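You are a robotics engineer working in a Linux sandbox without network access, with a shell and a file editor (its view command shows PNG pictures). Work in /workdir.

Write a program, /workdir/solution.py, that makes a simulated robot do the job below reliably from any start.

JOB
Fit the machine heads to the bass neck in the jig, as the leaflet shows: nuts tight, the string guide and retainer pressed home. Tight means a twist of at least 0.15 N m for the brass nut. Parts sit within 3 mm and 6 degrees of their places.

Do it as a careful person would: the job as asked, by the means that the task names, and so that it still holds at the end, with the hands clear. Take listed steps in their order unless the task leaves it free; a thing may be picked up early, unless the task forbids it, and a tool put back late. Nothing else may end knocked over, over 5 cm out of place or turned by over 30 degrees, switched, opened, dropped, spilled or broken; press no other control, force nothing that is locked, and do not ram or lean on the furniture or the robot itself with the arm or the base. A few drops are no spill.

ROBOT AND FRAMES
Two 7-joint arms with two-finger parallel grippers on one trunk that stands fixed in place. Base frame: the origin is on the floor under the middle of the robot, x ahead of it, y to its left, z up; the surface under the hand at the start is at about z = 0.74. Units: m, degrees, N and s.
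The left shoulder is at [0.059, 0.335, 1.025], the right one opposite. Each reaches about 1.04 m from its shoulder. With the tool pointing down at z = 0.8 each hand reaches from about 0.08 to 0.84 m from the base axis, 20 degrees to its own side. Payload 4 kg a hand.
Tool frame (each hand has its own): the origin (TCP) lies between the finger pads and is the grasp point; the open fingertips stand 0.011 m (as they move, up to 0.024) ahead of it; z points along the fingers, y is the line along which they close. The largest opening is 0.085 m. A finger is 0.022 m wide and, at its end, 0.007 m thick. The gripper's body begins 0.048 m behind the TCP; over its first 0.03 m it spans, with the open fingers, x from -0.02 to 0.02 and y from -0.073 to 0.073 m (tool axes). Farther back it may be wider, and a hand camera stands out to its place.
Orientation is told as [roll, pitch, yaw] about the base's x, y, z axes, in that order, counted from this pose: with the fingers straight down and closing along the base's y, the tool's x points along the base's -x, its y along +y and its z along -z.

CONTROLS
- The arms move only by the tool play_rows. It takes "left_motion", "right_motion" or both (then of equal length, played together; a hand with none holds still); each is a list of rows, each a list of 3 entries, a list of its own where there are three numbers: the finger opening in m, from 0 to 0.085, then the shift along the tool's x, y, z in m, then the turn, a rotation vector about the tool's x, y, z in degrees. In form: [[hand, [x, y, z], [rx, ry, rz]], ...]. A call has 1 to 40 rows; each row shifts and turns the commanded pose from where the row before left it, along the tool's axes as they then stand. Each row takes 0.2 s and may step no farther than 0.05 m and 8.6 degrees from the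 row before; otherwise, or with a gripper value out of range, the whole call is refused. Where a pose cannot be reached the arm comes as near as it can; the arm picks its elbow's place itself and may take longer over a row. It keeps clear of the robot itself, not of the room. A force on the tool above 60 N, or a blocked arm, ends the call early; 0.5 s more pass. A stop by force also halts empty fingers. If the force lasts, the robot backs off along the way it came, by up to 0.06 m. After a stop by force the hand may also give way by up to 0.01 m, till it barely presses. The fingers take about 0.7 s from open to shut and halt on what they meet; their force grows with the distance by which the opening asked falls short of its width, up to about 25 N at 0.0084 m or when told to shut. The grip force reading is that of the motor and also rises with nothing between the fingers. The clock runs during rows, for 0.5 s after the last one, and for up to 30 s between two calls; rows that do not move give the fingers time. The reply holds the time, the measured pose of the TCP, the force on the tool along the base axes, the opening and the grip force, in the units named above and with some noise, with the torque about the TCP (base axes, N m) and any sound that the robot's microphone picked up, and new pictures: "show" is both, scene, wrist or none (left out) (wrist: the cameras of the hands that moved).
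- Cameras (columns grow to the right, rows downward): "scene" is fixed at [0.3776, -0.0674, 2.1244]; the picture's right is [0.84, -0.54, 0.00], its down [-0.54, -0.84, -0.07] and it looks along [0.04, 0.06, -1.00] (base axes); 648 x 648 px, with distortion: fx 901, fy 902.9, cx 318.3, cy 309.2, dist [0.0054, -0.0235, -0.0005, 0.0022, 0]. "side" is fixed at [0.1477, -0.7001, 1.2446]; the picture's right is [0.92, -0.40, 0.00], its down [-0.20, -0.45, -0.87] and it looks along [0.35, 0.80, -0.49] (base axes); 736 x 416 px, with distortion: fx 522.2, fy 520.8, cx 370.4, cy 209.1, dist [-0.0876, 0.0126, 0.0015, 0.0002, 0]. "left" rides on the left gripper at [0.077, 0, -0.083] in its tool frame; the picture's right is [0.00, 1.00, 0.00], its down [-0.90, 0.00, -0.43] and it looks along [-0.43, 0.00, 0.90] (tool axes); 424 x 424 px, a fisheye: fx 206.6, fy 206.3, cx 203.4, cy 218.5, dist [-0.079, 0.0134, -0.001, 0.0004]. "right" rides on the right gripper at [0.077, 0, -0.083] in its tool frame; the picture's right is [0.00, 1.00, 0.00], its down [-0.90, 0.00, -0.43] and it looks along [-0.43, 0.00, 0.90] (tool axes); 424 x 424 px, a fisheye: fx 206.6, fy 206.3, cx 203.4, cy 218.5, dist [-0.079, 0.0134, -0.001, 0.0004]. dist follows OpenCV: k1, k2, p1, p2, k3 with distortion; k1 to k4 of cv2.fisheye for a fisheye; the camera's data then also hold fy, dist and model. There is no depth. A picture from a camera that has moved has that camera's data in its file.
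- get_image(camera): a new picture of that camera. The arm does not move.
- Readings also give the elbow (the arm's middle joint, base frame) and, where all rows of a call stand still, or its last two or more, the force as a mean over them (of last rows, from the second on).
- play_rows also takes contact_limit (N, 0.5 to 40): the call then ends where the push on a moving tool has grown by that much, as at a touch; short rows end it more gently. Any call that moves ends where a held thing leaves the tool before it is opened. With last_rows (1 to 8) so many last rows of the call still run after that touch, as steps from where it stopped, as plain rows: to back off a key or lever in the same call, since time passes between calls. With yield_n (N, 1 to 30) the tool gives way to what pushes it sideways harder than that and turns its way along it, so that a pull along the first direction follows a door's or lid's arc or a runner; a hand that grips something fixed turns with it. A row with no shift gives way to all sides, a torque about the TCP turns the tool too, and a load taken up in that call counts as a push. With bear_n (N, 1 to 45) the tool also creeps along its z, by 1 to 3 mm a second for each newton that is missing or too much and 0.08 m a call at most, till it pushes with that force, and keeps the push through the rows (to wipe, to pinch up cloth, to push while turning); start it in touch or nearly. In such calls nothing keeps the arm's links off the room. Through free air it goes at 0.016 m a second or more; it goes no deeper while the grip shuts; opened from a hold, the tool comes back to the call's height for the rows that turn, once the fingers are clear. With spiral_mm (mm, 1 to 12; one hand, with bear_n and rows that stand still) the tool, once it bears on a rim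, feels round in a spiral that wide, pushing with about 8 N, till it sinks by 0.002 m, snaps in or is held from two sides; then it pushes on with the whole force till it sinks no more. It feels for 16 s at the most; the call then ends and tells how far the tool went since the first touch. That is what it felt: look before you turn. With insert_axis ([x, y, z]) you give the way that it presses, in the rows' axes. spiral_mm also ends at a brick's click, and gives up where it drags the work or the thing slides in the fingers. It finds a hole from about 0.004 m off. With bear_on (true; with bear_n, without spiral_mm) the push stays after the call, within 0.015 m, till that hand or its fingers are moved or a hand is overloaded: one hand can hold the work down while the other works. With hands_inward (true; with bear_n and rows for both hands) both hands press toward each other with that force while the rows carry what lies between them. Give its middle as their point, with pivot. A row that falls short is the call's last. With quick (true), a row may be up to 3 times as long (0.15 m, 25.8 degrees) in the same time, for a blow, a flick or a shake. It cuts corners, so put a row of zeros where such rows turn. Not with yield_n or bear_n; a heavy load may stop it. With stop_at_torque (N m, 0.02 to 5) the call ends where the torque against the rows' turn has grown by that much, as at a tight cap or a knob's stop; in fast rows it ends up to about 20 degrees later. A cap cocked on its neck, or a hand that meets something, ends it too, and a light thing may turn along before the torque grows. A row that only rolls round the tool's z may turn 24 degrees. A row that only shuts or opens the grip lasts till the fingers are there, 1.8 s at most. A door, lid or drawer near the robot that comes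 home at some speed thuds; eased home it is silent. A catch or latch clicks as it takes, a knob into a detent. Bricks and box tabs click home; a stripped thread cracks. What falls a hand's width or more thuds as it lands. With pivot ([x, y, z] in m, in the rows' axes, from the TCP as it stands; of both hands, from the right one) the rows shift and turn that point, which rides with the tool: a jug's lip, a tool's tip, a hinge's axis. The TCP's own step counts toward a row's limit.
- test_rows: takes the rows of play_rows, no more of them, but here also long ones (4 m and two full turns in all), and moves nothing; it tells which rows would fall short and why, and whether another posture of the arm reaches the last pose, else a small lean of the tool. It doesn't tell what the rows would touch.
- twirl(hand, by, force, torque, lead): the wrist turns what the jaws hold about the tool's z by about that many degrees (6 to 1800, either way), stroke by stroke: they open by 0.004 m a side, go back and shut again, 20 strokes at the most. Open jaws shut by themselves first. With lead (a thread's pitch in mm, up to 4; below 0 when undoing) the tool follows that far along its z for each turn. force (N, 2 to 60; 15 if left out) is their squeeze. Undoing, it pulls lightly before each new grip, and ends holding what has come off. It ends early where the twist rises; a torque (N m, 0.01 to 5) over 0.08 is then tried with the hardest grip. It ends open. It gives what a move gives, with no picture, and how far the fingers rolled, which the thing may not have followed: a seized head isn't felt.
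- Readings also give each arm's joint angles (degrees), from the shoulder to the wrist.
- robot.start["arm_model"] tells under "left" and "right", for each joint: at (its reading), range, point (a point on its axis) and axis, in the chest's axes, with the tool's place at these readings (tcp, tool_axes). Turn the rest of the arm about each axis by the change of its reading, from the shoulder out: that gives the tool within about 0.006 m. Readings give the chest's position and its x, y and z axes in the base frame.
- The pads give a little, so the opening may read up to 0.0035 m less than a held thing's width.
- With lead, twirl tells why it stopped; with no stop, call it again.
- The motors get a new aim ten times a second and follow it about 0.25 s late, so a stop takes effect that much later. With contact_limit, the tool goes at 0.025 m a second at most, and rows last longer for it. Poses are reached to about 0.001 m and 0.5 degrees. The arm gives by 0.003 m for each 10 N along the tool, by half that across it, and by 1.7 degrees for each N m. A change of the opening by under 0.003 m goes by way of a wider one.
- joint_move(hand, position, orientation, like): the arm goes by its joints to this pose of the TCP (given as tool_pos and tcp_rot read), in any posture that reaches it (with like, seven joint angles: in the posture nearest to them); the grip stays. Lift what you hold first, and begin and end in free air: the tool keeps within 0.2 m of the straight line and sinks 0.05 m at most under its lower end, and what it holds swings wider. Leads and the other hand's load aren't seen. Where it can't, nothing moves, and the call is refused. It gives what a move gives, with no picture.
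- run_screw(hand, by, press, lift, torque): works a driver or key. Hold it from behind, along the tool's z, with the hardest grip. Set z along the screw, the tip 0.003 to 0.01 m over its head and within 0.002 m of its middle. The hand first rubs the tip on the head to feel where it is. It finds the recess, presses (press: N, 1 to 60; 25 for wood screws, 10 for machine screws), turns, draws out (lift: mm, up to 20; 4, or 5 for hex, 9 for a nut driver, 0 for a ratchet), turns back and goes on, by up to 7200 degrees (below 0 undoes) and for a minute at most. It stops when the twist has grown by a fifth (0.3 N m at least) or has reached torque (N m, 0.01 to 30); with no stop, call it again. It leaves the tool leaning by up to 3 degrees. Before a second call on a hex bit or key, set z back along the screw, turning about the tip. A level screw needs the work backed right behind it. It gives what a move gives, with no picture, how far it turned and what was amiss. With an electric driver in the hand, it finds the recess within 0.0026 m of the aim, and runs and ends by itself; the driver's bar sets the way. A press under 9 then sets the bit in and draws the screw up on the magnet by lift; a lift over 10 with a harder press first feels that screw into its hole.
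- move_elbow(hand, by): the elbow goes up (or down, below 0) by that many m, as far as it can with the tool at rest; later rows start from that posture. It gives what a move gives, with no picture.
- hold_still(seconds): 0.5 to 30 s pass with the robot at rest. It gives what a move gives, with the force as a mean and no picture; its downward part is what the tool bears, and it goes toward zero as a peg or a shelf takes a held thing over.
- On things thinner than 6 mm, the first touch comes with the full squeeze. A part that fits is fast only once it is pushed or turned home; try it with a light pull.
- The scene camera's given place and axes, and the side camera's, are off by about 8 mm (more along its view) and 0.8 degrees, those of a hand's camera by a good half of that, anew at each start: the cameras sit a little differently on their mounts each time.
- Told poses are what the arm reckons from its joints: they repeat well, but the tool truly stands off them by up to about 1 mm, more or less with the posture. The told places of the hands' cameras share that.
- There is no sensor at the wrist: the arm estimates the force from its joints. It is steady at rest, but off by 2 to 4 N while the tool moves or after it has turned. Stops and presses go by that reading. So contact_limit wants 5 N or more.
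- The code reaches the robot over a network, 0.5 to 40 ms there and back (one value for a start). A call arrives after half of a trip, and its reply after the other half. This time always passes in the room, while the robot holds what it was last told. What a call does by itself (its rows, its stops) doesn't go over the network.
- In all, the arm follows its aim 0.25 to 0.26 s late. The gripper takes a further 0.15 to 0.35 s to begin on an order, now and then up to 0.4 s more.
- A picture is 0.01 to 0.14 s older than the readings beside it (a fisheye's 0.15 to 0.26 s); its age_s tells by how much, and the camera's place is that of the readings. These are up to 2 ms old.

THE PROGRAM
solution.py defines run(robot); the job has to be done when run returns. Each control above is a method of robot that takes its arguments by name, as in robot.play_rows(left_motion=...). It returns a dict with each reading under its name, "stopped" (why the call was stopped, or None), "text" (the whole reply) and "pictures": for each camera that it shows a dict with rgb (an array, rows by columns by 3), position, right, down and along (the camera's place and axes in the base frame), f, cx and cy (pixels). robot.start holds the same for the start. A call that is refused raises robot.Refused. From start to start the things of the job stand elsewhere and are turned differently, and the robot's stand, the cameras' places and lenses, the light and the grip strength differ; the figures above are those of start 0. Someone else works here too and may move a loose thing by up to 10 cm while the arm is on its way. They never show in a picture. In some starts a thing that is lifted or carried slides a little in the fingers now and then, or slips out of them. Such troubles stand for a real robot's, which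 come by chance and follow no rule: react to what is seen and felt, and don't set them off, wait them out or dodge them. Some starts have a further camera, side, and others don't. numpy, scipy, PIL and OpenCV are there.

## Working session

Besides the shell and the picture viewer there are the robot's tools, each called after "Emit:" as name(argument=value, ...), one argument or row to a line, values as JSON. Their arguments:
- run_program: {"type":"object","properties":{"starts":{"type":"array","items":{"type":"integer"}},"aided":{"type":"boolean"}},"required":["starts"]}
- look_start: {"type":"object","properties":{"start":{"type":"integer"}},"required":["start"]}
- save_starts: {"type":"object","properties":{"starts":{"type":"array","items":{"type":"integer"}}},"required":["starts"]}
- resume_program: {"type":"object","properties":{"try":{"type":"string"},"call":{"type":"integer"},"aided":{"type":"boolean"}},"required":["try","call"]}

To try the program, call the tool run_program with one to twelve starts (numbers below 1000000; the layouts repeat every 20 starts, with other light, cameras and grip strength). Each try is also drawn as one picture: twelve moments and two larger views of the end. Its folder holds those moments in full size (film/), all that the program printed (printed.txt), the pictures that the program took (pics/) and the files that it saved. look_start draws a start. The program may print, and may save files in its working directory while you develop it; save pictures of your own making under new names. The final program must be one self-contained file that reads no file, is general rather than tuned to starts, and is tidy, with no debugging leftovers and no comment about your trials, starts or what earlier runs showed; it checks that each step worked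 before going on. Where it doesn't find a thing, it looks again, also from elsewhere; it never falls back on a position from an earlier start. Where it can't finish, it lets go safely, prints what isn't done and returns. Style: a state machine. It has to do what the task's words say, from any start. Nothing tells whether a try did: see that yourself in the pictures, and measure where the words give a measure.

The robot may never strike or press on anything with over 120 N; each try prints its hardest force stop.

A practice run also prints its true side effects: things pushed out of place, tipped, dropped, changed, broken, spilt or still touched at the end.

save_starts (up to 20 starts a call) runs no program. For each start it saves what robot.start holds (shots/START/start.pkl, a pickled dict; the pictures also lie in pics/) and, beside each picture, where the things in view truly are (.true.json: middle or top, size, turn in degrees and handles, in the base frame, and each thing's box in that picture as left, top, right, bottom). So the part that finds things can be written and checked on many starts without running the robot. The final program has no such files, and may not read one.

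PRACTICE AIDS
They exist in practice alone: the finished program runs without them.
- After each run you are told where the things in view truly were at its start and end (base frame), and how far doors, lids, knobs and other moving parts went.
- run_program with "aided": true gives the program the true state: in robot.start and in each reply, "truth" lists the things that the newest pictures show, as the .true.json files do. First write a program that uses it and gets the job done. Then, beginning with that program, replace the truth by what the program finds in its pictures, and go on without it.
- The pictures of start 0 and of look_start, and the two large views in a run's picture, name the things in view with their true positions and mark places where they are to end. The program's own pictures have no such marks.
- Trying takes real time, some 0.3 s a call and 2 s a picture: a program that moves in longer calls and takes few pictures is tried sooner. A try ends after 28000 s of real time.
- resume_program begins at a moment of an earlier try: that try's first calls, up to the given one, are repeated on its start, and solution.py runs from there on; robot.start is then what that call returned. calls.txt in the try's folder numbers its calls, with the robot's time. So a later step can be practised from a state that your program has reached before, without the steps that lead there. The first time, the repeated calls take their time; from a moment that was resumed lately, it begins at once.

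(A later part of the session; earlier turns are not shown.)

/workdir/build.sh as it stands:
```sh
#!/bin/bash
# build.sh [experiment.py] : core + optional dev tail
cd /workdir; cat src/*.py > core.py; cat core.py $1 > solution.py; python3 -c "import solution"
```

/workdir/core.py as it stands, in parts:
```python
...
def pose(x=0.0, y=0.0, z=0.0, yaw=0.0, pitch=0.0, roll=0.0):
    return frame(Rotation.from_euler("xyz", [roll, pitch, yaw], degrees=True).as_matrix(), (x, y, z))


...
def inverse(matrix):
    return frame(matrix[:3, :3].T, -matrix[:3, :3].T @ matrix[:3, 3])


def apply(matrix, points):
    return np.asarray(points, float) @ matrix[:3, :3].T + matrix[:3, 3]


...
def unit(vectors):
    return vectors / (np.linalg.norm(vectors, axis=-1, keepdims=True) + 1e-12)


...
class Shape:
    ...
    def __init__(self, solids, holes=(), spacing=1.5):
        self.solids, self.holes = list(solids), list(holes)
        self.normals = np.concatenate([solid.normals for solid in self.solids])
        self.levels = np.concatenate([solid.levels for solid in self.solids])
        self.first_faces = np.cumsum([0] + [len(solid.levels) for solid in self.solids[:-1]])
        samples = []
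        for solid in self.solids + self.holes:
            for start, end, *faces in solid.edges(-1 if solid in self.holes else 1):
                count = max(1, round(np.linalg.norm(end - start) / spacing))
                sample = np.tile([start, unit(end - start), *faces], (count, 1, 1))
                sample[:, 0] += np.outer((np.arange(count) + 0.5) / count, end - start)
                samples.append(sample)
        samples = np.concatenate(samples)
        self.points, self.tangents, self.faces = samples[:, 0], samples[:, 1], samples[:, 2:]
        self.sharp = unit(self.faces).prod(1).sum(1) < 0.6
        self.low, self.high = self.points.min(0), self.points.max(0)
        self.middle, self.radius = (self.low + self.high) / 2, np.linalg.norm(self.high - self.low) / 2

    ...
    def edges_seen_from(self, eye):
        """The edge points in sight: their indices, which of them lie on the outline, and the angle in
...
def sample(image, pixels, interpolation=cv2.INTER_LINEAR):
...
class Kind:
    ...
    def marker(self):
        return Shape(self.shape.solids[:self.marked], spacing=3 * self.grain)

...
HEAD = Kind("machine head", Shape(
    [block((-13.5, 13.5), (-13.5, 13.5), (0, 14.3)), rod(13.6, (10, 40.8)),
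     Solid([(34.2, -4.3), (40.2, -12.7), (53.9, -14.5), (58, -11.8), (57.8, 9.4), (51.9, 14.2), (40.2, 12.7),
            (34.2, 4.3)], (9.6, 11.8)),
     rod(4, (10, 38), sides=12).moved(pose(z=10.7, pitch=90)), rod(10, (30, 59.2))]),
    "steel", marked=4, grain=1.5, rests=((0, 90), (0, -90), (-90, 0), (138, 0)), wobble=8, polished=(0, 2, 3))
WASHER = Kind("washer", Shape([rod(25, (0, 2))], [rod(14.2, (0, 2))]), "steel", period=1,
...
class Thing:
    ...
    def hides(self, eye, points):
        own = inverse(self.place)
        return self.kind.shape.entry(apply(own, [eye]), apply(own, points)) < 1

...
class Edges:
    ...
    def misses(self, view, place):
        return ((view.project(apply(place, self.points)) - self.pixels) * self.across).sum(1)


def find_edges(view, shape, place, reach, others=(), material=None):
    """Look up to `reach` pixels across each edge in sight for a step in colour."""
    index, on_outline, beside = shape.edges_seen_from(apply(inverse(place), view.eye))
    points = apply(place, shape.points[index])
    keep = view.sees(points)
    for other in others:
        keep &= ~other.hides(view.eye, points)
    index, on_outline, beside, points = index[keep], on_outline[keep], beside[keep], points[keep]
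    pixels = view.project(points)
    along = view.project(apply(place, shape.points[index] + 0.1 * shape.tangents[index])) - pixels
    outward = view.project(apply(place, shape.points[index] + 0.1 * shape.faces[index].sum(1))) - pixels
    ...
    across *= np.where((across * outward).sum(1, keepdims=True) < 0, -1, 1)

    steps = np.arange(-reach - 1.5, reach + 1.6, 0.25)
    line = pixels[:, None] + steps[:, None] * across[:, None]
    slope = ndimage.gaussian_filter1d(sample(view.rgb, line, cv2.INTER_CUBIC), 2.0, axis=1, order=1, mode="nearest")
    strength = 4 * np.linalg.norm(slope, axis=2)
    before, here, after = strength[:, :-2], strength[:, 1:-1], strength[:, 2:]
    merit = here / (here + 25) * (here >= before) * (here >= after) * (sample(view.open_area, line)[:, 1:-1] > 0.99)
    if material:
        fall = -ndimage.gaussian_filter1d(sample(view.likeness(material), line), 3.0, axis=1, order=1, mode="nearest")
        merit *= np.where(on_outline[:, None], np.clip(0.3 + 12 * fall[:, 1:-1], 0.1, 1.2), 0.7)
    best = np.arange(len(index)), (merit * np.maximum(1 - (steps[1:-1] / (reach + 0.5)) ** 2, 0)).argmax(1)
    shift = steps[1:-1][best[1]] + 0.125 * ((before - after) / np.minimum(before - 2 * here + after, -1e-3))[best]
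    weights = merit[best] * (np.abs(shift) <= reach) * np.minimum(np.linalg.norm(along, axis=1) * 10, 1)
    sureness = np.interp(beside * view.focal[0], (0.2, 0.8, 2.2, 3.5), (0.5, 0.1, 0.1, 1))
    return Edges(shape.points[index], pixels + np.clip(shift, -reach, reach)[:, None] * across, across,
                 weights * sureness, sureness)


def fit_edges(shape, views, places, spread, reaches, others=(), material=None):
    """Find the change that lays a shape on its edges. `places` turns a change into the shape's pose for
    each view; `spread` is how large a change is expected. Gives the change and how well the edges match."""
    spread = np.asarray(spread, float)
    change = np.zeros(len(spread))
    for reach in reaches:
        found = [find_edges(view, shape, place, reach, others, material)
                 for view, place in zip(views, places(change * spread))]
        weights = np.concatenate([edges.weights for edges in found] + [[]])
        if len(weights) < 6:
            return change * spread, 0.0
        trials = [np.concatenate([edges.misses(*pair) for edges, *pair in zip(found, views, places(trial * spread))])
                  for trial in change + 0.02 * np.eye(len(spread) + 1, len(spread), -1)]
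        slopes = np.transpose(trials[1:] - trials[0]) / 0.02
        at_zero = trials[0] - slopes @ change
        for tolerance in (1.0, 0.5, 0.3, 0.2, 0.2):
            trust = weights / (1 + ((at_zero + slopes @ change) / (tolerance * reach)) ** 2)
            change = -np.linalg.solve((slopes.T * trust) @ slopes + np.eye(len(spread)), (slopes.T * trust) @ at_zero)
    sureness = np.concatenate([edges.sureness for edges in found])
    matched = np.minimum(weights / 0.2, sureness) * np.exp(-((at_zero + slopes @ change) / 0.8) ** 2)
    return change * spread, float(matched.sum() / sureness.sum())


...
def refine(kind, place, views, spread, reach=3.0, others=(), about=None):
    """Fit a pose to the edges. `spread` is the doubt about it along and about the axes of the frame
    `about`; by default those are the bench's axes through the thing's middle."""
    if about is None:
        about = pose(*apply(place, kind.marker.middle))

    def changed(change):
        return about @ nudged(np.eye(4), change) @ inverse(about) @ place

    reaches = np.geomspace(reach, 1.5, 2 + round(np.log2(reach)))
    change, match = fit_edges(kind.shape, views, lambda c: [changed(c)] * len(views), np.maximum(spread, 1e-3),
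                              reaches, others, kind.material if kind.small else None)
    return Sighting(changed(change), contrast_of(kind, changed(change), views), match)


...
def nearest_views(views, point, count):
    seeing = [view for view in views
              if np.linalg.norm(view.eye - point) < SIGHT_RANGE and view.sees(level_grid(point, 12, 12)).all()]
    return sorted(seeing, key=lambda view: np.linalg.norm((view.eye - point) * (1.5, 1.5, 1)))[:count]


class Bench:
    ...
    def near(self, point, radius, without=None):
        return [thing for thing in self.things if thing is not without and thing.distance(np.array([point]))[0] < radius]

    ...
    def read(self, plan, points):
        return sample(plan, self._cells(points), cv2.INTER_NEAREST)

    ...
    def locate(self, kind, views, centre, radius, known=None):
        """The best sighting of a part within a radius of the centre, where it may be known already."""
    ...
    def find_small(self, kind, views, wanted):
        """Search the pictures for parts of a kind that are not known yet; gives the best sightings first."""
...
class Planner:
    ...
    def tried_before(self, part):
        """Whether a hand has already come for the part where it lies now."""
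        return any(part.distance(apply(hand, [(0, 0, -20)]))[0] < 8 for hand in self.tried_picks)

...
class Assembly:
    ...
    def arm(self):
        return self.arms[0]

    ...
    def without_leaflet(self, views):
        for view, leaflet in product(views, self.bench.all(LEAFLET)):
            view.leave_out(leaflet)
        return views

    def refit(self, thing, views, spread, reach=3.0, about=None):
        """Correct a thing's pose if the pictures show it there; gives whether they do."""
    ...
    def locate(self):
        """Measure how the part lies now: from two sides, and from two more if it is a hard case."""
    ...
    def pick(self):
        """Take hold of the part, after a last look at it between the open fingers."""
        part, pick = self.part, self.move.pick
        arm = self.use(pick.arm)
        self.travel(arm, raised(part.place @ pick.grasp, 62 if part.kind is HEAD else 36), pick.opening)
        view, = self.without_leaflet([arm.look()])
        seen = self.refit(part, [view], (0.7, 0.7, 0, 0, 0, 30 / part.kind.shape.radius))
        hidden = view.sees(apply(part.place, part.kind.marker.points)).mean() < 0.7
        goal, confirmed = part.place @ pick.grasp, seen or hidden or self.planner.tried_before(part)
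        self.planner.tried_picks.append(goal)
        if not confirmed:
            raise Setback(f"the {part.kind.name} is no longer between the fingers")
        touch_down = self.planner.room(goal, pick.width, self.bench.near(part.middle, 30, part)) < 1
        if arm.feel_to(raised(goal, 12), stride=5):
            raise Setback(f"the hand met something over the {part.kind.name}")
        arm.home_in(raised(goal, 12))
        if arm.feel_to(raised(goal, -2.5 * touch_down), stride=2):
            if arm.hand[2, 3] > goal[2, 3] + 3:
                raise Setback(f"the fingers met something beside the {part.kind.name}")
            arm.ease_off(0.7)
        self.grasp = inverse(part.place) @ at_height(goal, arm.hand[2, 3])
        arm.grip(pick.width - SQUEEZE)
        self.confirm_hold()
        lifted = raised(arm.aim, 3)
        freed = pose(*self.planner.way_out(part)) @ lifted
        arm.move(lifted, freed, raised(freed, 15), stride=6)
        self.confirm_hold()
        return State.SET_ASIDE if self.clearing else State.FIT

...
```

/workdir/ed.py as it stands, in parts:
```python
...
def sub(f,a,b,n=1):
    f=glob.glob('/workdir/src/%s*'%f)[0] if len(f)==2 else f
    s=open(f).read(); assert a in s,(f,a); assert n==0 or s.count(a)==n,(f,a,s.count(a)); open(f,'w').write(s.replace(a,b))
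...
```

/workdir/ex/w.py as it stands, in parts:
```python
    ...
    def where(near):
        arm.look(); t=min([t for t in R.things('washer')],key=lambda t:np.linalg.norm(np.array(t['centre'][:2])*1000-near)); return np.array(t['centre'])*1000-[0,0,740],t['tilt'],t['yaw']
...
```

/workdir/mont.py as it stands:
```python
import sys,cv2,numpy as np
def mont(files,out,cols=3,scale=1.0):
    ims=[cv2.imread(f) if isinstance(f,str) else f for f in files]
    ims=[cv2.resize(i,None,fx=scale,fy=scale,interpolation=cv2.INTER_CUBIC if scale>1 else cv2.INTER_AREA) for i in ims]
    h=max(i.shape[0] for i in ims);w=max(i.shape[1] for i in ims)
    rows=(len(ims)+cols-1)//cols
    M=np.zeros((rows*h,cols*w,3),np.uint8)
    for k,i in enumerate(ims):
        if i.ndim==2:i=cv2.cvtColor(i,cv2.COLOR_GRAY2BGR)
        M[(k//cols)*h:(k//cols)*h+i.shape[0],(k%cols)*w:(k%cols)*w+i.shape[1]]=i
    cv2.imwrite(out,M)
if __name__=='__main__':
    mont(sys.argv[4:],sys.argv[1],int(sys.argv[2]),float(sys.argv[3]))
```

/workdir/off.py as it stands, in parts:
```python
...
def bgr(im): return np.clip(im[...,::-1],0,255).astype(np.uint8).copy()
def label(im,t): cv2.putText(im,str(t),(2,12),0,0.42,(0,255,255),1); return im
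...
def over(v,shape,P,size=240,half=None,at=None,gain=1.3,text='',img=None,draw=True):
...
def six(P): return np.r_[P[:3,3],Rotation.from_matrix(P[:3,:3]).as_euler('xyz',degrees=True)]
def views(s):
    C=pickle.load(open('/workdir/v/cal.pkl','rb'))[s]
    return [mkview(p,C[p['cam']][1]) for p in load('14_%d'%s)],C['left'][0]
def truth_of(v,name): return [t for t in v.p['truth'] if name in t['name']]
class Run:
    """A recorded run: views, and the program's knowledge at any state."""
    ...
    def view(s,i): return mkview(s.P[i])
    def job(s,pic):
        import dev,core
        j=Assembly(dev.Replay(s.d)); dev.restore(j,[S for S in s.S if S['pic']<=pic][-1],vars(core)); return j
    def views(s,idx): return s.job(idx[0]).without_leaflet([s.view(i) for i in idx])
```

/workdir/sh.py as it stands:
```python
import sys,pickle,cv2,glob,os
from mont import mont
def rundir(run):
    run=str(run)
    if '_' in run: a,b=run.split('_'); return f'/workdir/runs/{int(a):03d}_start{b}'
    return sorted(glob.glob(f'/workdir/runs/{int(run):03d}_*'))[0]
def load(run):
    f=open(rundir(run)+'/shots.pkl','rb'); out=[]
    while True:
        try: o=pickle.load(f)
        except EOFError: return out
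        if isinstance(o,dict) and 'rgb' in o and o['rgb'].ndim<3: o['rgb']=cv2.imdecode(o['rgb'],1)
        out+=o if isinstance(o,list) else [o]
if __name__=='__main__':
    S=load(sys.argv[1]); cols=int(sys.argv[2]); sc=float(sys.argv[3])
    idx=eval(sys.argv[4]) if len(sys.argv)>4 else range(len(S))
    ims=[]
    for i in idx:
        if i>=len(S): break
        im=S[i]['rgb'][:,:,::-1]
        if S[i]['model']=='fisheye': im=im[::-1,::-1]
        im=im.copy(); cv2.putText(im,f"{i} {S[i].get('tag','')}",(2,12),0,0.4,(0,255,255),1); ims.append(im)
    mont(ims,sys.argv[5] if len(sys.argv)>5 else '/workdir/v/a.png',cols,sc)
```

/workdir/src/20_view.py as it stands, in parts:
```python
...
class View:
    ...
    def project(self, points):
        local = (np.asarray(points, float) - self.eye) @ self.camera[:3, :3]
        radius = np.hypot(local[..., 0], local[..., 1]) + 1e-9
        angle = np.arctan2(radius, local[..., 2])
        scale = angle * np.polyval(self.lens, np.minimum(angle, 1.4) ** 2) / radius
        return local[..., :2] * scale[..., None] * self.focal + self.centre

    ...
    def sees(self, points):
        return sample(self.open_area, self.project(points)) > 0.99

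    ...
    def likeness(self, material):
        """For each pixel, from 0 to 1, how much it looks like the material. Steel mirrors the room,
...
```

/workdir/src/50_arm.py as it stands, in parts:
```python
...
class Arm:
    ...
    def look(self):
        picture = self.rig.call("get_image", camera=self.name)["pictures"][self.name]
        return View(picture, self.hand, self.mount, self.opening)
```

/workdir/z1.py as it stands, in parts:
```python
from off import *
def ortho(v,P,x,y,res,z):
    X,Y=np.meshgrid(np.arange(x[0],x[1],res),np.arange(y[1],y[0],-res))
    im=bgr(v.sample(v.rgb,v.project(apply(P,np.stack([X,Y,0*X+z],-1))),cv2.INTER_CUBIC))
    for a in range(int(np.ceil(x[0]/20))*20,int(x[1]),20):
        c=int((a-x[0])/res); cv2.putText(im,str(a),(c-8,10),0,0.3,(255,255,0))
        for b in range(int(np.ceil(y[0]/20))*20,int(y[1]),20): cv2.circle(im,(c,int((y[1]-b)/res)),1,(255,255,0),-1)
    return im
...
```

```bash
cd /workdir && cat dev.py off.py ex/d.py ed.py lg.sh cl.sh ev.sh two.sh; ls runs
```

```text
"""Development harness: records every call and picture of a run, and replays them."""
import cv2, pickle, time, os, sys, traceback, numpy as np
np.set_printoptions(precision=2,suppress=True,linewidth=220)
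class Rec:
    def __init__(s,robot):
        s.r=robot; s.start=robot.start; s.Refused=robot.Refused; s.last=dict(robot.start); s.f=open('shots.pkl','wb'); s.l=open('log.txt','w',buffering=1); s.n=0; s.np=0
        s.g=open('replies.pkl','wb'); s.truth=robot.start.get('truth'); s.t0=time.time(); s.arms={}
        s.id=int(os.getcwd().split('start')[-1].split('_')[0])
    def log(s,*a): print(*a,file=s.l)
    def where(s):
        return '/'.join([f.name for f in traceback.extract_stack() if f.filename.endswith(('solution.py','core.py')) and f.name not in('run','call','_play','<lambda>','<module>','<listcomp>','<genexpr>','look_from','look_at','look','travel')][-3:])
    def __getattr__(s,name):
        fn=getattr(s.r,name)
        def call(**k):
            try: r=fn(**k)
            except s.Refused as e: s.log('REFUSED',name,e); raise
            s.n+=1; s.last.update(r)
            pickle.dump((name,{a:b for a,b in r.items() if a!='pictures'}),s.g); s.g.flush()
            if r.get('truth'): s.truth=r['truth']
            w=s.where()
            for c,p in r.get('pictures',{}).items():
                p=dict(p); p['cam']=c; p['tag']=w; p['truth']=r.get('truth'); p['call']=s.n
                p['read']={a:b for a,b in s.last.items() if a.startswith(('left_','right_','clock'))}
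                if c in s.arms: p['mount']=s.arms[c].mount.copy()
                p['rgb']=cv2.imencode('.png',p['rgb'],[cv2.IMWRITE_PNG_COMPRESSION,1])[1]; pickle.dump(p,s.f); s.f.flush(); s.log(f'  #{s.n} PIC {s.np} {c} {w}'); s.np+=1
            if name!='get_image':
                hs=[k['hand']] if 'hand' in k else [h for h in('left','right') if h+'_motion' in k] or [s.job.arm.name]
                ex=[l for l in r['text'].split('\n') if not l.startswith(('left_','right_','chest','clock')) and 'joints allow' not in l]
                ex=['TOUCH' if 'changed by as much as was asked' in l else 'LEFT THE TOOL' if 'held thing left' in l else l for l in ex]
                o={a:(len(b) if a.endswith('_motion') else b) for a,b in k.items() if a!='hand'}
                for h in hs:
                    g=lambda n:np.array(s.last[f'{h}_{n}']); t=lambda a:str(a.tolist()).replace(' ','')
                    s.log(f"  #{s.n} {s.last['clock']:.0f}s {h[0]} {w} {name if name!='play_rows' else ''}{list(o.values())} p{t((g('tool_pos')*1000-[0,0,740]).round(1))} r{t(g('tcp_rot'))} w{g('grip_width')*1000:.1f}/{g('gripper_force'):.0f} F{t(g('contact_force').round().astype(int))} M{g('moment')[2]} q{t(g('joint angles').round().astype(int))} e{g('elbow')[2]*1000-740:.0f}",*ex)
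            return r
        return call
    def things(s,name): return [t for t in s.truth if name in t['name']]
class Replay:
    class Refused(Exception): pass
    def __init__(s,d,skip=0):
        s.g=open(d+'/replies.pkl','rb'); s.f=open(d+'/shots.pkl','rb'); s.start=pickle.load(open(d+'/start.pkl','rb'))
        for i in range(skip): r=s.next(None); r.pop('pictures'); s.start.update(r)
    def next(s,name):
        n,r=pickle.load(s.g); assert name in(None,n),(n,name); r['pictures']={}
        if n=='get_image': p=pickle.load(s.f); p['rgb']=cv2.imdecode(p['rgb'],1); r['pictures'][p['cam']]=p
        return r
    def __getattr__(s,name): return lambda **k:s.next(name)
def dump(job,R,state):
    T=job.bench.things; ix=lambda t:T.index(t) if t in T else None
    return dict(state=state,call=R.n,pic=R.np,things=[(t.kind.name,t.place) for t in T],plans=[cv2.imencode('.png',np.uint8(a))[1] for a in(job.bench.bare,job.bench.top,job.bench.clutter)],
      seats=[(ix(x.part),x.fastened,x.done,x.tries) for x in job.seats],seat=job.seats.index(job.seat) if job.seat else 0,part=ix(job.part),surveys=[k.name for k in job.surveys],clearing=job.clearing,
      arms=[(a.name,a.mount,a.calibrated,a.aim,a.asked_opening) for a in job.arms])
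def restore(job,S,G):
    K={k.name:k for k in G.values() if isinstance(k,G['Kind'])}; T=job.bench.things=[G['Thing'](K[n],p) for n,p in S['things']]; th=lambda i:None if i is None else T[i]
    b,job.bench.top,job.bench.clutter=[cv2.imdecode(a,0) for a in S['plans']]; job.bench.bare=b>0
    for x,(p,x.fastened,x.done,x.tries) in zip(job.seats,S['seats']): x.part=th(p)
    job.seat=job.seats[S['seat']]; job.part=th(S['part']); job.surveys=[K[n] for n in S['surveys']]; job.clearing=S['clearing']
    job.arms.sort(key=lambda a:a.name!=S['arms'][0][0])
    for a,(n,a.mount,a.calibrated,a.aim,a.asked_opening) in zip(job.arms,S['arms']): pass
def states(d):
    f=open(d+'/states.pkl','rb'); out=[]
    while True:
        try: out.append(pickle.load(f))
        except EOFError: return out
def watch(G,R):
    six=lambda P:'['+','.join('%.1f'%x for x in (*P[:3,3],G['yaw_of'](P),G['tilt_of'](P)))+']'
    def after(owner,name,tell):
        fn=owner[name] if isinstance(owner,dict) else getattr(owner,name)
        def w(*a,**k):
            r=fn(*a,**k); t=tell(r,*a,**k)
            if t: R.log(' >',name,t)
            return r
        owner.__setitem__(name,w) if isinstance(owner,dict) else setattr(owner,name,w)
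    def err(kind,P):
        T=[t for t in R.truth or() if t['name'].endswith(kind.name)]
        if not T: return ''
        c=G['apply'](P,(22,0,29.7) if kind is G['HEAD'] else (0,0,10) if kind is G['RETAINER'] else kind.shape.middle)+[0,0,740]
        t=min(T,key=lambda t:np.linalg.norm(c-np.array(t['centre'])*1000)); return ' err%s t%d'%((c-np.array(t['centre'])*1000).round(1).tolist(),t['tilt'])
    sg=lambda k,f:'%s %s %.2f=%.2f*%.2f%s'%(k.name,six(f.place),f.score,f.contrast,f.match,err(k,f.place))
    after(G,'refine',lambda r,k,p,*a:sys._getframe(2).f_code.co_name=='refit' and sg(k,r)+' d%s'%G['change_between'](p,r.place).round(1).tolist())
    after(G,'fit_mount',lambda r,v,p,m:'%s %s %.2f'%(six(r[0]),G['change_between'](m,r[1]),r[2]))
    after(G['Bench'],'locate',lambda r,b,k,*a:sys._getframe(2).f_code.co_name!='find_small' and sg(k,r))
    after(G['Bench'],'find_large',lambda r,b,k,*a:sg(k,r))
    after(G['Bench'],'find_small',lambda r,b,k,*a:k.name+' | '.join(sg(k,f)[len(k.name):] for f in r))
    after(G['Planner'],'best_move',lambda r,s,p,*a:'%s cost %.1f/%.1f w%.0f/%.0f %s -> %s'%(r.pick.arm.name,r.pick.cost,r.cost,r.pick.width,r.pick.opening,six(p.place@r.pick.grasp),six(r.target@r.pick.grasp)) if r else 'NONE')
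    after(G['Assembly'],'sight_in_seat',lambda r,j,*a:sg(j.seat.kind,r)+' off%s'%G['change_between'](j.place_of(j.seat),r.place).round(1).tolist())
    after(G['Assembly'],'final_turn',lambda r,*a:'TWIST %.3f'%r)
    sf=open('states.pkl','wb')
    for st in G['State']:
        n=st.name.lower()
        if n=='end': continue
        def w(job,fn=getattr(G['Assembly'],n),n=n):
            pickle.dump(dump(job,R,n),sf); sf.flush()
            if n!='choose': R.log('==',n,job.seat and '%s%d'%(job.seat.kind.name.split()[-1],job.seats.index(job.seat)),job.part and job.part.kind.name.split()[-1],'#%d pic%d %.0fs cpu%.0f'%(R.n,R.np,R.last['clock'],time.process_time()))
            try: return fn(job)
            except Exception as e: R.log('!!',n,repr(e)); raise
        setattr(G['Assembly'],n,w)
    G['print']=lambda *a:R.log('SAY',*a)
def setup(robot,G,resume=None):
    R=Rec(robot)
    if resume: R.start={**pickle.load(open(resume[0]+'/start.pkl','rb')),**{k:v for k,v in robot.start.items() if k!='pictures'}}
    pickle.dump(dict(R.start),open('start.pkl','wb'))
    watch(G,R); job=R.job=G['Assembly'](R); R.arms={a.name:a for a in job.arms}; job.first=None
    if resume:
        S=[S for S in states(resume[0]) if S['call']==resume[1]][0]; restore(job,S,G); job.first=S['state']
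    return job,R
def go(robot,G,resume=None):
    job,R=setup(robot,G,resume)
    if job.first not in(None,'choose'):
        job.choose=lambda:(job.__dict__.pop('choose'),G['State'][job.first.upper()])[1]
    try: job.run()
    except Exception: R.log(traceback.format_exc()); print(traceback.format_exc()[-600:])
    print('done',sum(s.done for s in job.seats),'of 15; setbacks',sum(l.startswith('!!') for l in open('log.txt')))
import os; os.environ['OPENBLAS_NUM_THREADS']='1'
from core import *
import pickle,time
from sh import load, rundir
from mont import mont
np.set_printoptions(precision=2,suppress=True,linewidth=220)
RUNS=[104,105,107,110,111,113,115,117,118,119]
def mkview(p,mount=None,offset=None):
    c=p['cam']
    r=p['read']; ro,pi,ya=r[c+'_tcp_rot']; H=pose(*(np.array(r[c+'_tool_pos'])*1000-BENCH_ORIGIN),ya,pi,ro); w=r[c+'_grip_width']*1000
    if mount is None: mount=p.get('mount',inverse(H)@told_camera_pose(p))
    H[:3,3]+=p.get('offset',0) if offset is None else offset
    v=View(p,H,mount,w)
    v.p=p; v.tag=p['tag']; v.cam=c; v.mount=mount; return v
def bgr(im): return np.clip(im[...,::-1],0,255).astype(np.uint8).copy()
def label(im,t): cv2.putText(im,str(t),(2,12),0,0.42,(0,255,255),1); return im
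def ortho(v,P,x,y,res,z,grid=20):
    X,Y=np.meshgrid(np.arange(x[0],x[1],res),np.arange(y[1],y[0],-res))
    im=bgr(sample(v.rgb,v.project(apply(P,np.stack([X,Y,0*X+z],-1))),cv2.INTER_CUBIC))
    for a in range(int(np.ceil(x[0]/grid))*grid,int(x[1]),grid):
        c=int((a-x[0])/res); cv2.putText(im,str(a),(c-8,10),0,0.3,(255,255,0))
        for b in range(int(np.ceil(y[0]/grid))*grid,int(y[1]),grid): cv2.circle(im,(c,int((y[1]-b)/res)),1,(255,255,0),-1)
    return im
def over(v,shape,P,size=240,half=None,at=None,gain=1.3,text='',img=None,draw=True):
    idx,ol,_=shape.edges_seen_from(apply(inverse(P),v.eye)); u=v.project(apply(P,shape.points[idx]))
    c=(u.min(0)+u.max(0))/2 if at is None else v.project(apply(P,at))
    h=half or (u.max(0)-u.min(0)).max()/2*1.25+6; k=size/(2*h)
    M=np.array([[-k,0,size/2+k*c[0]],[0,-k,size/2+k*c[1]]])
    im=bgr(cv2.warpAffine((v.rgb if img is None else img).astype(np.float32),M,(size,size),flags=cv2.INTER_CUBIC)*gain)
    if draw:
        for q,o in zip(u@M[:,:2].T+M[:,2],ol): cv2.circle(im,tuple(np.round(q).astype(int)),1 if k>7 else 0,(0,255,0) if o else (255,255,0),-1)
    return label(im,text)
def tpose(t): return pose(*(np.array(t['centre'])*1000-BENCH_ORIGIN),t.get('yaw',0))
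def six(P): return np.r_[P[:3,3],Rotation.from_matrix(P[:3,:3]).as_euler('xyz',degrees=True)]
def views(s):
    C=pickle.load(open('/workdir/v/cal.pkl','rb'))[s]
    return [mkview(p,C[p['cam']][1]) for p in load('14_%d'%s)],C['left'][0]
def truth_of(v,name): return [t for t in v.p['truth'] if name in t['name']]
class Run:
    """A recorded run: views, and the program's knowledge at any state."""
    def __init__(s,run):
        import dev
        s.d=rundir(run); s.P=load(run); s.S=dev.states(s.d)
    def view(s,i): return mkview(s.P[i])
    def job(s,pic):
        import dev,core
        j=Assembly(dev.Replay(s.d)); dev.restore(j,[S for S in s.S if S['pic']<=pic][-1],vars(core)); return j
    def views(s,idx): return s.job(idx[0]).without_leaflet([s.view(i) for i in idx])


def run(robot):
    import sys; sys.path.insert(0,'/workdir'); import dev
    dev.go(robot,globals())
import glob
def sub(f,a,b,n=1):
    f=glob.glob('/workdir/src/%s*'%f)[0] if len(f)==2 else f
    s=open(f).read(); assert a in s,(f,a); assert n==0 or s.count(a)==n,(f,a,s.count(a)); open(f,'w').write(s.replace(a,b))
def between(f,a,b,new):
    f=glob.glob('/workdir/src/%s*'%f)[0] if len(f)==2 else f
    s=open(f).read(); i=s.index(a); j=s.index(b,i+1) if b else len(s); open(f,'w').write(s[:i]+new+s[j:])
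#!/bin/bash
# lg.sh RUN_START from to : state-level lines
d=$(printf "runs/%03d_start%s" ${1%_*} ${1#*_})
grep -v '^  #' $d/log.txt | grep -v '^== plan' | sed 's/machine head/head/g; s/string //g; s/, /,/g; s/ > refine/ ~/; s/ > best_move/ mv/; s/ > sight_in_seat/ seat/; s/ > locate/ loc/; s/-0\.0/0/g; s/\.0\([],]\)/\1/g; s/ cpu[0-9]*//' | sed -n "${2:-1},${3:-\$}p" | cut -c1-${4:-210}
#!/bin/bash
# cl.sh RUN_START from to : call lines
d=$(printf "runs/%03d_start%s" ${1%_*} ${1#*_})
awk -v a=$2 -v b=$3 '/^  #/{n=substr($1,2)+0} n>=a&&n<=b&&/^  #/' $d/log.txt | sed 's/^  //; s/-0\.0\([],]\)/0\1/g; s/\.0\([],]\)/\1/g' | if [ -z "$4" ]; then sed 's/ M[-0-9.]* q\[[^]]*\] e[0-9]*//'; else cat; fi | cut -c1-220
#!/bin/bash
# ev.sh RUN_START [before after]: lines around each setback
./lg.sh $1 1 '$' 400 | grep -v "^SAY [a-z_]*: \(the \(left\|right\)\|there\)\|leaflet\|^== recover" | sed 's/; the commanded pose is now the measured one//; s/the \(left\|right\) hand fell short of its goal //; s/stopped in row [0-9]* ([a-z]* hand): //; s/Setback//' | awk '/^== survey/{s=1} /^== /&&!/^== survey/{s=0} !(s&&/^ loc/)' | grep -B${2:-3} -A${3:-8} '^!!\|^SAY' | cut -c1-${4:-150}
(python3 $1 ${2:-104 105 107 110 111} > /tmp/a.txt 2>&1 &  python3 $1 ${3:-113 115 117 118 119} > /tmp/b.txt 2>&1; wait); cat /tmp/a.txt /tmp/b.txt
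002_start0
003_start0
004_start20
004_start4
004_start6
004_start7
005_start0
005_start20
005_start40
006_start20
007_start20
008_start20
009_start20
010_start20
011_start20
012_start20
014_start104
014_start105
014_start107
014_start110
014_start111
014_start113
014_start115
014_start117
014_start118
014_start119
015_start100
015_start101
016_start101
017_start101
018_start101
019_start102
019_start103
019_start108
019_start109
```

```bash
cd /workdir && ./lg.sh 19_109 | grep -n -B6 -A8 "no longer" | head -60; cat > /tmp/a.py <<'E'
from off import *
R=Run('19_109'); j=R.job(50); v,=R.views([50])
part=j.part; print(part.kind.name, six(part.place), v.tag)
others=j.bench.near(part.middle,60+part.kind.marker.radius,part)
idx,ol,b=part.kind.shape.edges_seen_from(apply(inverse(part.place),v.eye))
pts=apply(part.place,part.kind.shape.points[idx]); print(len(idx),v.sees(pts).sum(), v.eye)
for o in others: print(o.kind.name,six(o.place),o.hides(v.eye,pts).sum())
E
python3 /tmp/a.py 2>&1 | tail; cp /tmp/a.py z1.py; python3 z1.py
```

```text
46- seat head [461.2,-48.8,12,180,0] 0.27=0.59*0.46 err[0.2,-0.8,-0.3] t0 off[-0.5,0,0,0,0,0.1]
47-== locate head3 guide #152 pic48 273s
48- loc guide [394,18.6,0,14.8,0] 0.59=0.70*0.84 err[0,-0.4,0.2] t0
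49- mv left cost 2.1/2.1 w44/58 [394,18.6,24.8,14.8,0] -> [378,93,24.8,30,0]
50-== pick head3 guide #156 pic50 278s
51- ~ guide [394,18.6,0,14.8,0] 0.00=0.46*0.00 err[0,-0.4,0.2] t0 d[0,0,0,0,0,0]
52:!! pick Setback('the guide is no longer between the fingers')
53:SAY pick: the guide is no longer between the fingers
54-== recover head3 guide #158 pic51 281s
55-== locate head3 guide #160 pic51 284s
56- loc guide [394.3,18.9,0,15.2,0] 0.62=0.74*0.84 err[0.3,-0.1,0.2] t0
57- loc guide [394.3,19,0,15.1,0] 0.51=0.65*0.78 err[0.3,0,0.2] t0
58- mv left cost 2.2/2.3 w44/58 [394.3,19,24.8,-164.9,0] -> [378,93,24.8,150,0]
59-== pick head3 guide #168 pic55 295s
60- ~ guide [393.6,19.4,0,15,0] 0.27=0.45*0.60 err[-0.4,0.4,0.2] t0 d[-0.6,0.4,0,0,0,-0.1]
61-== set_aside head3 guide #175 pic56 308s
--
87- > find_large neck [325.1,-45.4,22,-92.6,0] 0.43=0.62*0.70 err[0,1.5,0.5] t0
88-== locate neck4 retainer #244 pic81 411s
89- loc retainer [460.6,-409.2,0,1,0] 0.52=0.63*0.83 err[-0.4,-0.2,0] t0
90- mv right cost 0.0/0.1 w17/30 [460.6,-409.2,36.3,-59,0] -> [408,-156,36.3,-30,0]
91-== pick neck4 retainer #248 pic83 432s
92- ~ retainer [460.6,-409.2,0,1,0] 0.00=0.00*0.08 err[62.6,-33.2,3] t58 d[0,0,0,0,0,0]
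93:!! pick Setback('the retainer is no longer between the fingers')
94:SAY pick: the retainer is no longer between the fingers
95-== recover neck4 retainer #250 pic84 435s
96-== locate neck4 retainer #252 pic84 438s
97- loc retainer [474.5,-419.2,-0.1,0,0.4] 0.00=0.00*0.07 err[76.5,-43.1,2.9] t59
98-SAY locate: the retainer is not where it was seen
99-== search neck4 retainer #256 pic86 450s
100- > find_small retainer [409,-384.8,8.3,142.2,90] 0.16=0.47*0.34 err[3.1,-2.7,1.3] t59
101-== survey neck4 retainer #264 pic90 460s
102- ~ leaflet [653.1,-146.1,-0.4,-1,0] 0.27=0.43*0.63 d[-0.4,-1.7,0,0,0,0.1]
string guide [393.99  18.56   0.02  -0.     0.    14.84] pick
164 164 [316.6   -3.25 141.78]
jig [485.69 -16.78  -0.01   0.     0.   -90.08] 0
neck [329.11 -40.24  45.     0.    -0.   -93.08] 161
cradle [329.11 -40.24   0.     0.     0.   -93.08] 0
machine head [461.15 -48.76  11.98  -0.     0.   180.  ] 0
string guide [393.99  18.56   0.02  -0.     0.    14.84] pick
164 164 [316.6   -3.25 141.78]
jig [485.69 -16.78  -0.01   0.     0.   -90.08] 0
neck [329.11 -40.24  45.     0.    -0.   -93.08] 161
cradle [329.11 -40.24   0.     0.     0.   -93.08] 0
machine head [461.15 -48.76  11.98  -0.     0.   180.  ] 0
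```

```bash
cd /workdir && cat > /tmp/e.py <<'E'
from ed import *
sub('70','''        view, = self.without_leaflet([arm.look()])
        seen = self.refit(part, [view], (0.7, 0.7, 0, 0, 0, 30 / part.kind.shape.radius))
        hidden = view.sees(apply(part.place, part.kind.marker.points)).mean() < 0.7
        goal, confirmed = part.place @ pick.grasp, seen or hidden or self.planner.tried_before(part)
''','''        seen = self.refit(part, self.without_leaflet([arm.look()]), (0.7, 0.7, 0, 0, 0, 30 / part.kind.shape.radius))
        goal, confirmed = part.place @ pick.grasp, seen or self.planner.tried_before(part)
''')
E
python3 - < /tmp/e.py; ./build.sh ex/d.py
cat > z1.py <<'E'
from off import *
R=Run('19_103'); j=R.job(64)
c=np.array([326,359,13.5])
ims=[]
V=R.views(list(range(60,111)))
for i,v in zip(range(60,111),V): v.i=i
near=nearest_views(V,c,30); print([(v.i,int(np.linalg.norm(v.eye-c))) for v in near])
for t in truth_of(near[0],'machine'): print(t)
j.bench.things=[t for t in j.bench.things if not(t.kind is HEAD and np.linalg.norm(t.middle-c)<80)]
s=j.bench.locate(HEAD,near[:8],c,20); print(six(s.place),s.contrast,s.match,s.belief)
for v in near[:6]:
    ims.append(over(v,HEAD.shape,s.place,300,text=v.i)); 
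for v in near[:6]:
    ims.append(over(v,HEAD.shape,s.place,300,draw=False)); 
for v in near[:6]:
    ims.append(over(v,HEAD.shape,s.place,300,img=np.dstack([v.likeness('steel')*200]*3),draw=False)); 
cv2.imwrite('v/a.png',np.vstack([np.hstack(ims[k:k+6]) for k in (0,6,12)]))
E
python3 z1.py
```

```text
[(109, 191), (110, 197), (62, 210), (94, 227), (60, 217), (64, 228), (91, 231), (63, 233), (61, 233), (69, 270), (92, 273), (95, 286), (99, 290), (68, 320)]
{'name': 'machine head', 'centre': [0.318, 0.386, 0.776], 'size': [0.029, 0.072, 0.06], 'yaw': 15.0, 'tilt': 90, 'foot_top_z': [0.74, 0.812]}
{'name': 'machine head', 'centre': [0.531, 0.115, 0.782], 'size': [0.029, 0.072, 0.06], 'yaw': 90.0, 'tilt': 0, 'foot_top_z': [0.752, 0.811]}
{'name': 'machine head', 'centre': [0.439, 0.051, 0.782], 'size': [0.029, 0.072, 0.06], 'yaw': -90.0, 'tilt': 0, 'foot_top_z': [0.752, 0.811]}
{'name': 'machine head', 'centre': [0.531, 0.051, 0.782], 'size': [0.029, 0.072, 0.06], 'yaw': 90.0, 'tilt': 0, 'foot_top_z': [0.752, 0.811]}
[326.36 358.47  13.5  -72.2  -90.     0.  ] 0.6290788650512695 0.30263758828451914 1.0<sys>:0: UserWarning: Gimbal lock detected. Setting third angle to zero since it is not possible to uniquely determine all angles.
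```

View /workdir/v/a.png

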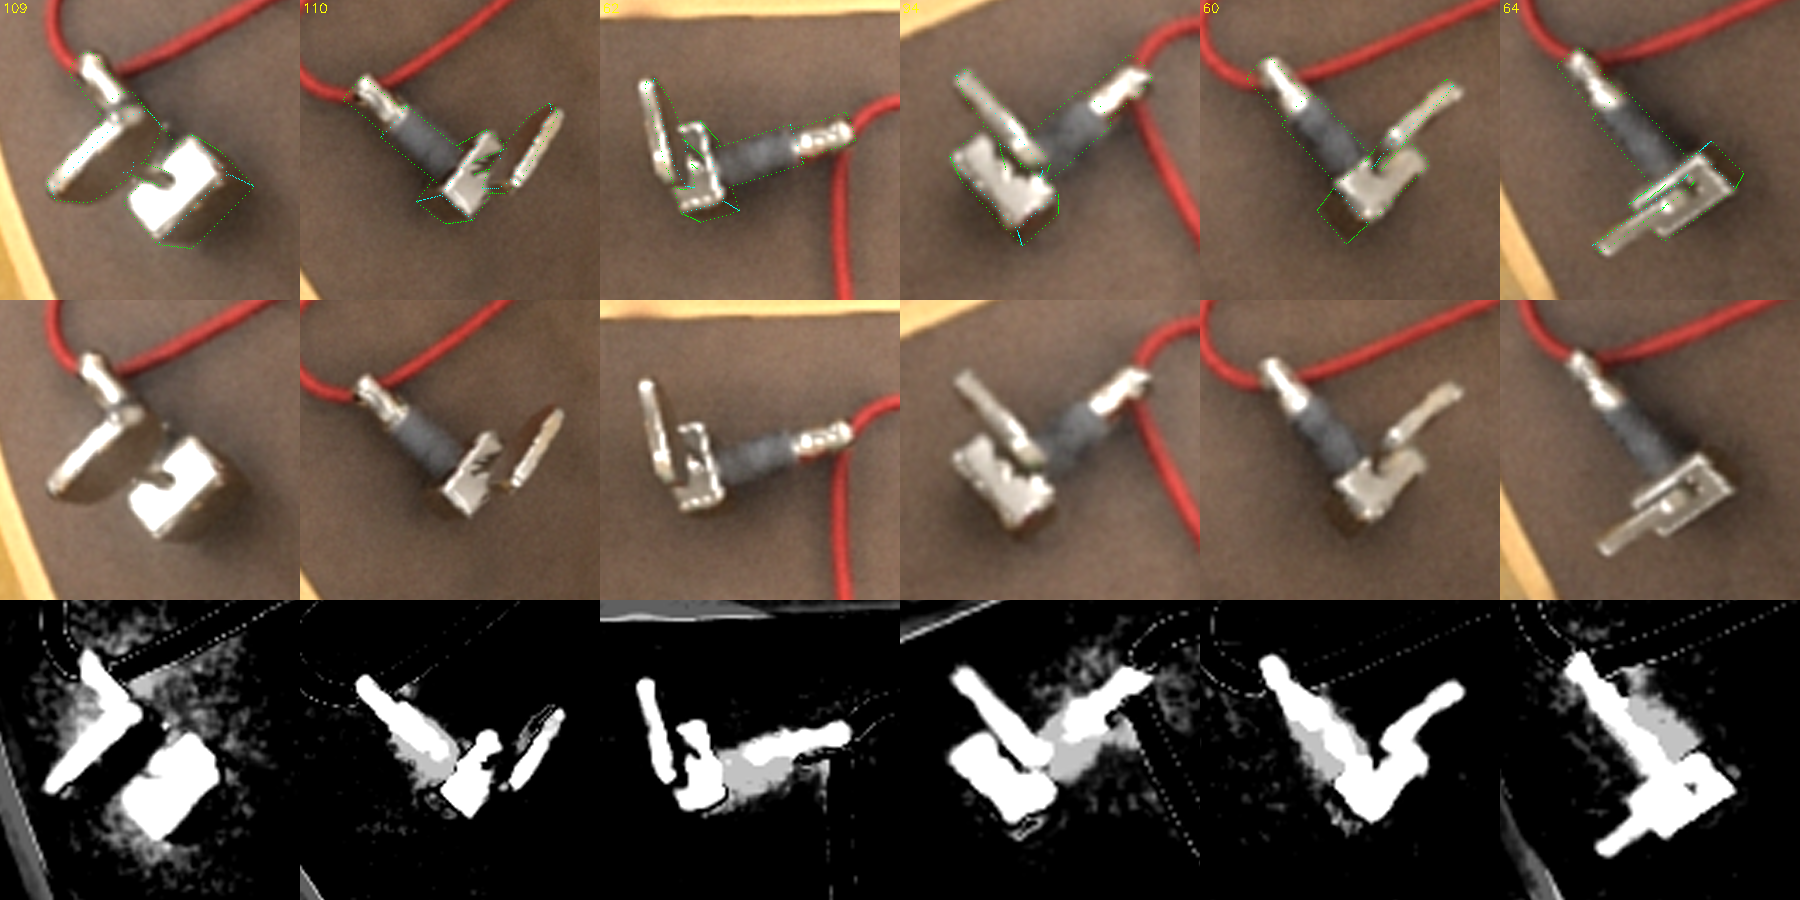

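```bash
cd /workdir && cat > /tmp/e.py <<'E'
from ed import *
sub('15','''        samples = []
        for solid in self.solids + self.holes:
''','''        samples, owners = [], []
        for number, solid in enumerate(self.solids + self.holes):
''')
sub('15','''                samples.append(sample)
        samples = np.concatenate(samples)
''','''                samples.append(sample)
                owners += [number] * count
        samples, self.owners = np.concatenate(samples), np.array(owners)
''')
sub('30','''def find_edges(view, shape, place, reach, others=(), material=None):
    """Look up to `reach` pixels across each edge in sight for a step in colour."""
''','''def mirrors_bench(kind, place, eye):
    """For each edge point, whether the faces beside it are polished and show nothing but the bench."""
    rays = (apply(place, kind.shape.points) - eye)[:, None]
    normals = unit(kind.shape.faces) @ place[:3, :3].T
    facing = (rays * normals).sum(2)
    bright = (facing < 0) & (rays[..., 2] > 2 * facing * normals[..., 2])
    return np.isin(kind.shape.owners, kind.polished) & ~bright.any(1)


def find_edges(view, shape, place, reach, others=(), kind=None):
    """Look up to `reach` pixels across each edge in sight for a step in colour; with a kind, for a step
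    that suits its material."""
''')
sub('30','''    if material:
        fall = -ndimage.gaussian_filter1d(sample(view.likeness(material), line), 3.0, axis=1, order=1, mode="nearest")
        merit *= np.where(on_outline[:, None], np.clip(0.3 + 12 * fall[:, 1:-1], 0.1, 1.2), 0.7)
''','''    sureness = np.interp(beside * view.focal[0], (0.2, 0.8, 2.2, 3.5), (0.5, 0.1, 0.1, 1))
    if kind:
        likeness = sample(view.likeness(kind.material), line)
        fall = -ndimage.gaussian_filter1d(likeness, 3.0, axis=1, order=1, mode="nearest")
        merit *= np.where(on_outline[:, None], np.clip(0.3 + 12 * fall[:, 1:-1], 0.1, 1.2), 0.7)
        sureness[mirrors_bench(kind, place, view.eye)[index]] *= 0.2
''')
sub('30','''    sureness = np.interp(beside * view.focal[0], (0.2, 0.8, 2.2, 3.5), (0.5, 0.1, 0.1, 1))
    return Edges''','''    return Edges''')
sub('30','others=(), material=None):\n    """Find the change','others=(), kind=None):\n    """Find the change')
sub('30','reach, others, material)\n                 for','reach, others, kind)\n                 for')
sub('35','kind.material if kind.small else None','kind if kind.small else None')
sub('25','polished=(0, 2, 3)','polished=(0, 2, 3, 4)')
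E
python3 - < /tmp/e.py; ./build.sh ex/d.py
cat > z1.py <<'E'
from off import *
import core
R=Run('19_103'); 
c=np.array([326,359,13.5])
for idx in (range(60,64),range(64,79),range(79,94),range(94,109),range(109,111)):
    j=R.job(idx[0]); V=R.views(list(idx))
    j.bench.things=[t for t in j.bench.things if not(t.kind is HEAD and (np.linalg.norm(t.middle-c)<80 or t.place[2,3]<10))]
    loc=j.bench.locate
    def spy(k,v,ce,r,known=None):
        s=loc(k,v,ce,r,known); print('   blob',ce.round(),len(v),six(s.place).round(),'%.2f=%.2f*%.2f*%.2f'%(s.score,s.contrast,s.match,s.belief),'<<<'*bool(np.linalg.norm(ce-c)<70)) if s.score>0.1 or np.linalg.norm(ce-c)<70 else 0; return s
    j.bench.locate=spy
    print(idx,[(six(s.place).round(),round(s.score,2)) for s in j.bench.find_small(HEAD,V,1)], j.bench.read(j.bench.clutter,[c]))
E
python3 z1.py 2>&1 | grep -v Gimbal
```

```text
  sighting = self.locate(kind, close, centre, 0.65 * kind.marker.radius + 3)
   blob [324. 378.  10.] 4 [326. 359.  14. -90.  -0.  18.] 0.15=0.46*0.33*1.00 <<<
range(60, 64) [(array([326., 359.,  14., -90.,  -0.,  18.]), np.float64(0.15))] [0.]
   blob [318. 375.  10.] 3 [326. 358.  13. -72. -90.   0.] 0.23=0.57*0.41*1.00 <<<
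   blob [540. 120.  10.] 4 [509. 115.  12.  -0.  -0.   0.] 0.35=0.61*0.57*1.00 
range(64, 79) [(array([326., 358.,  13., -72., -90.,   0.]), np.float64(0.23))] [0.]
   blob [318. 381.  10.] 1 [325. 356.  13. -93. -90.   0.] 0.18=0.52*0.35*1.00 <<<
   blob [537. 120.  10.] 4 [509. 115.  12.   0.  -0.   0.] 0.39=0.69*0.56*1.00 
   blob [540.  48.  10.] 4 [509.  51.  12.  -0.  -0.   0.] 0.36=0.64*0.56*1.00 
   blob [459. 528.  10.] 1 [445. 515.  14. -90.   0. -59.] 0.10=0.35*0.29*1.00 
range(79, 94) [(array([325., 356.,  13., -93., -90.,   0.]), np.float64(0.18))] [0.]
   blob [318. 378.  10.] 3 [326. 359.  13. -75. -90.   0.] 0.28=0.64*0.44*1.00 <<<
range(94, 109) [(array([326., 359.,  13., -75., -90.,   0.]), np.float64(0.28))] [0.]
   blob [321. 378.  10.] 2 [327. 359.  13. -72. -90.   0.] 0.18=0.57*0.32*1.00 <<<
range(109, 111) [(array([327., 359.,  13., -72., -90.,   0.]), np.float64(0.18))] [0.]
```

```bash
cd /workdir && cat > z2.py <<'E'
from off import *
R=Run('19_103'); j=R.job(64)
P=pose(326.36,358.47,13.5,-72.2,-90,0)
ims=[]
for i,v in zip((109,110,60,62,94,64),R.views([109,110,60,62,94,64])):
    e=find_edges(v,HEAD.shape,P,1.5,(),HEAD)
    u=v.project(apply(P,e.points)); c=(u.min(0)+u.max(0))/2; h=(u.max(0)-u.min(0)).max()/2+6; size=600; k=size/2/h
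    M=np.array([[k,0,size/2-k*c[0]],[0,k,size/2-k*c[1]]])
    im=bgr(cv2.warpAffine(v.rgb.astype(np.float32),M,(size,size),flags=cv2.INTER_CUBIC)*1.3)
    m=e.misses(v,P); g=np.minimum(e.weights/0.2,e.sureness)*np.exp(-(m/0.8)**2)/e.sureness
    for q,s,gg in zip(u@M[:,:2].T+M[:,2],e.sureness,g): cv2.circle(im,tuple(np.round(q).astype(int)),3 if s>0.4 else 1,(0,int(255*gg),int(255*(1-gg))),-1)
    ims.append(label(im,i))
cv2.imwrite('v/a.png',np.vstack([np.hstack(ims[k:k+3]) for k in (0,3)]))
E
python3 z2.py
```

```text
(no output)
```

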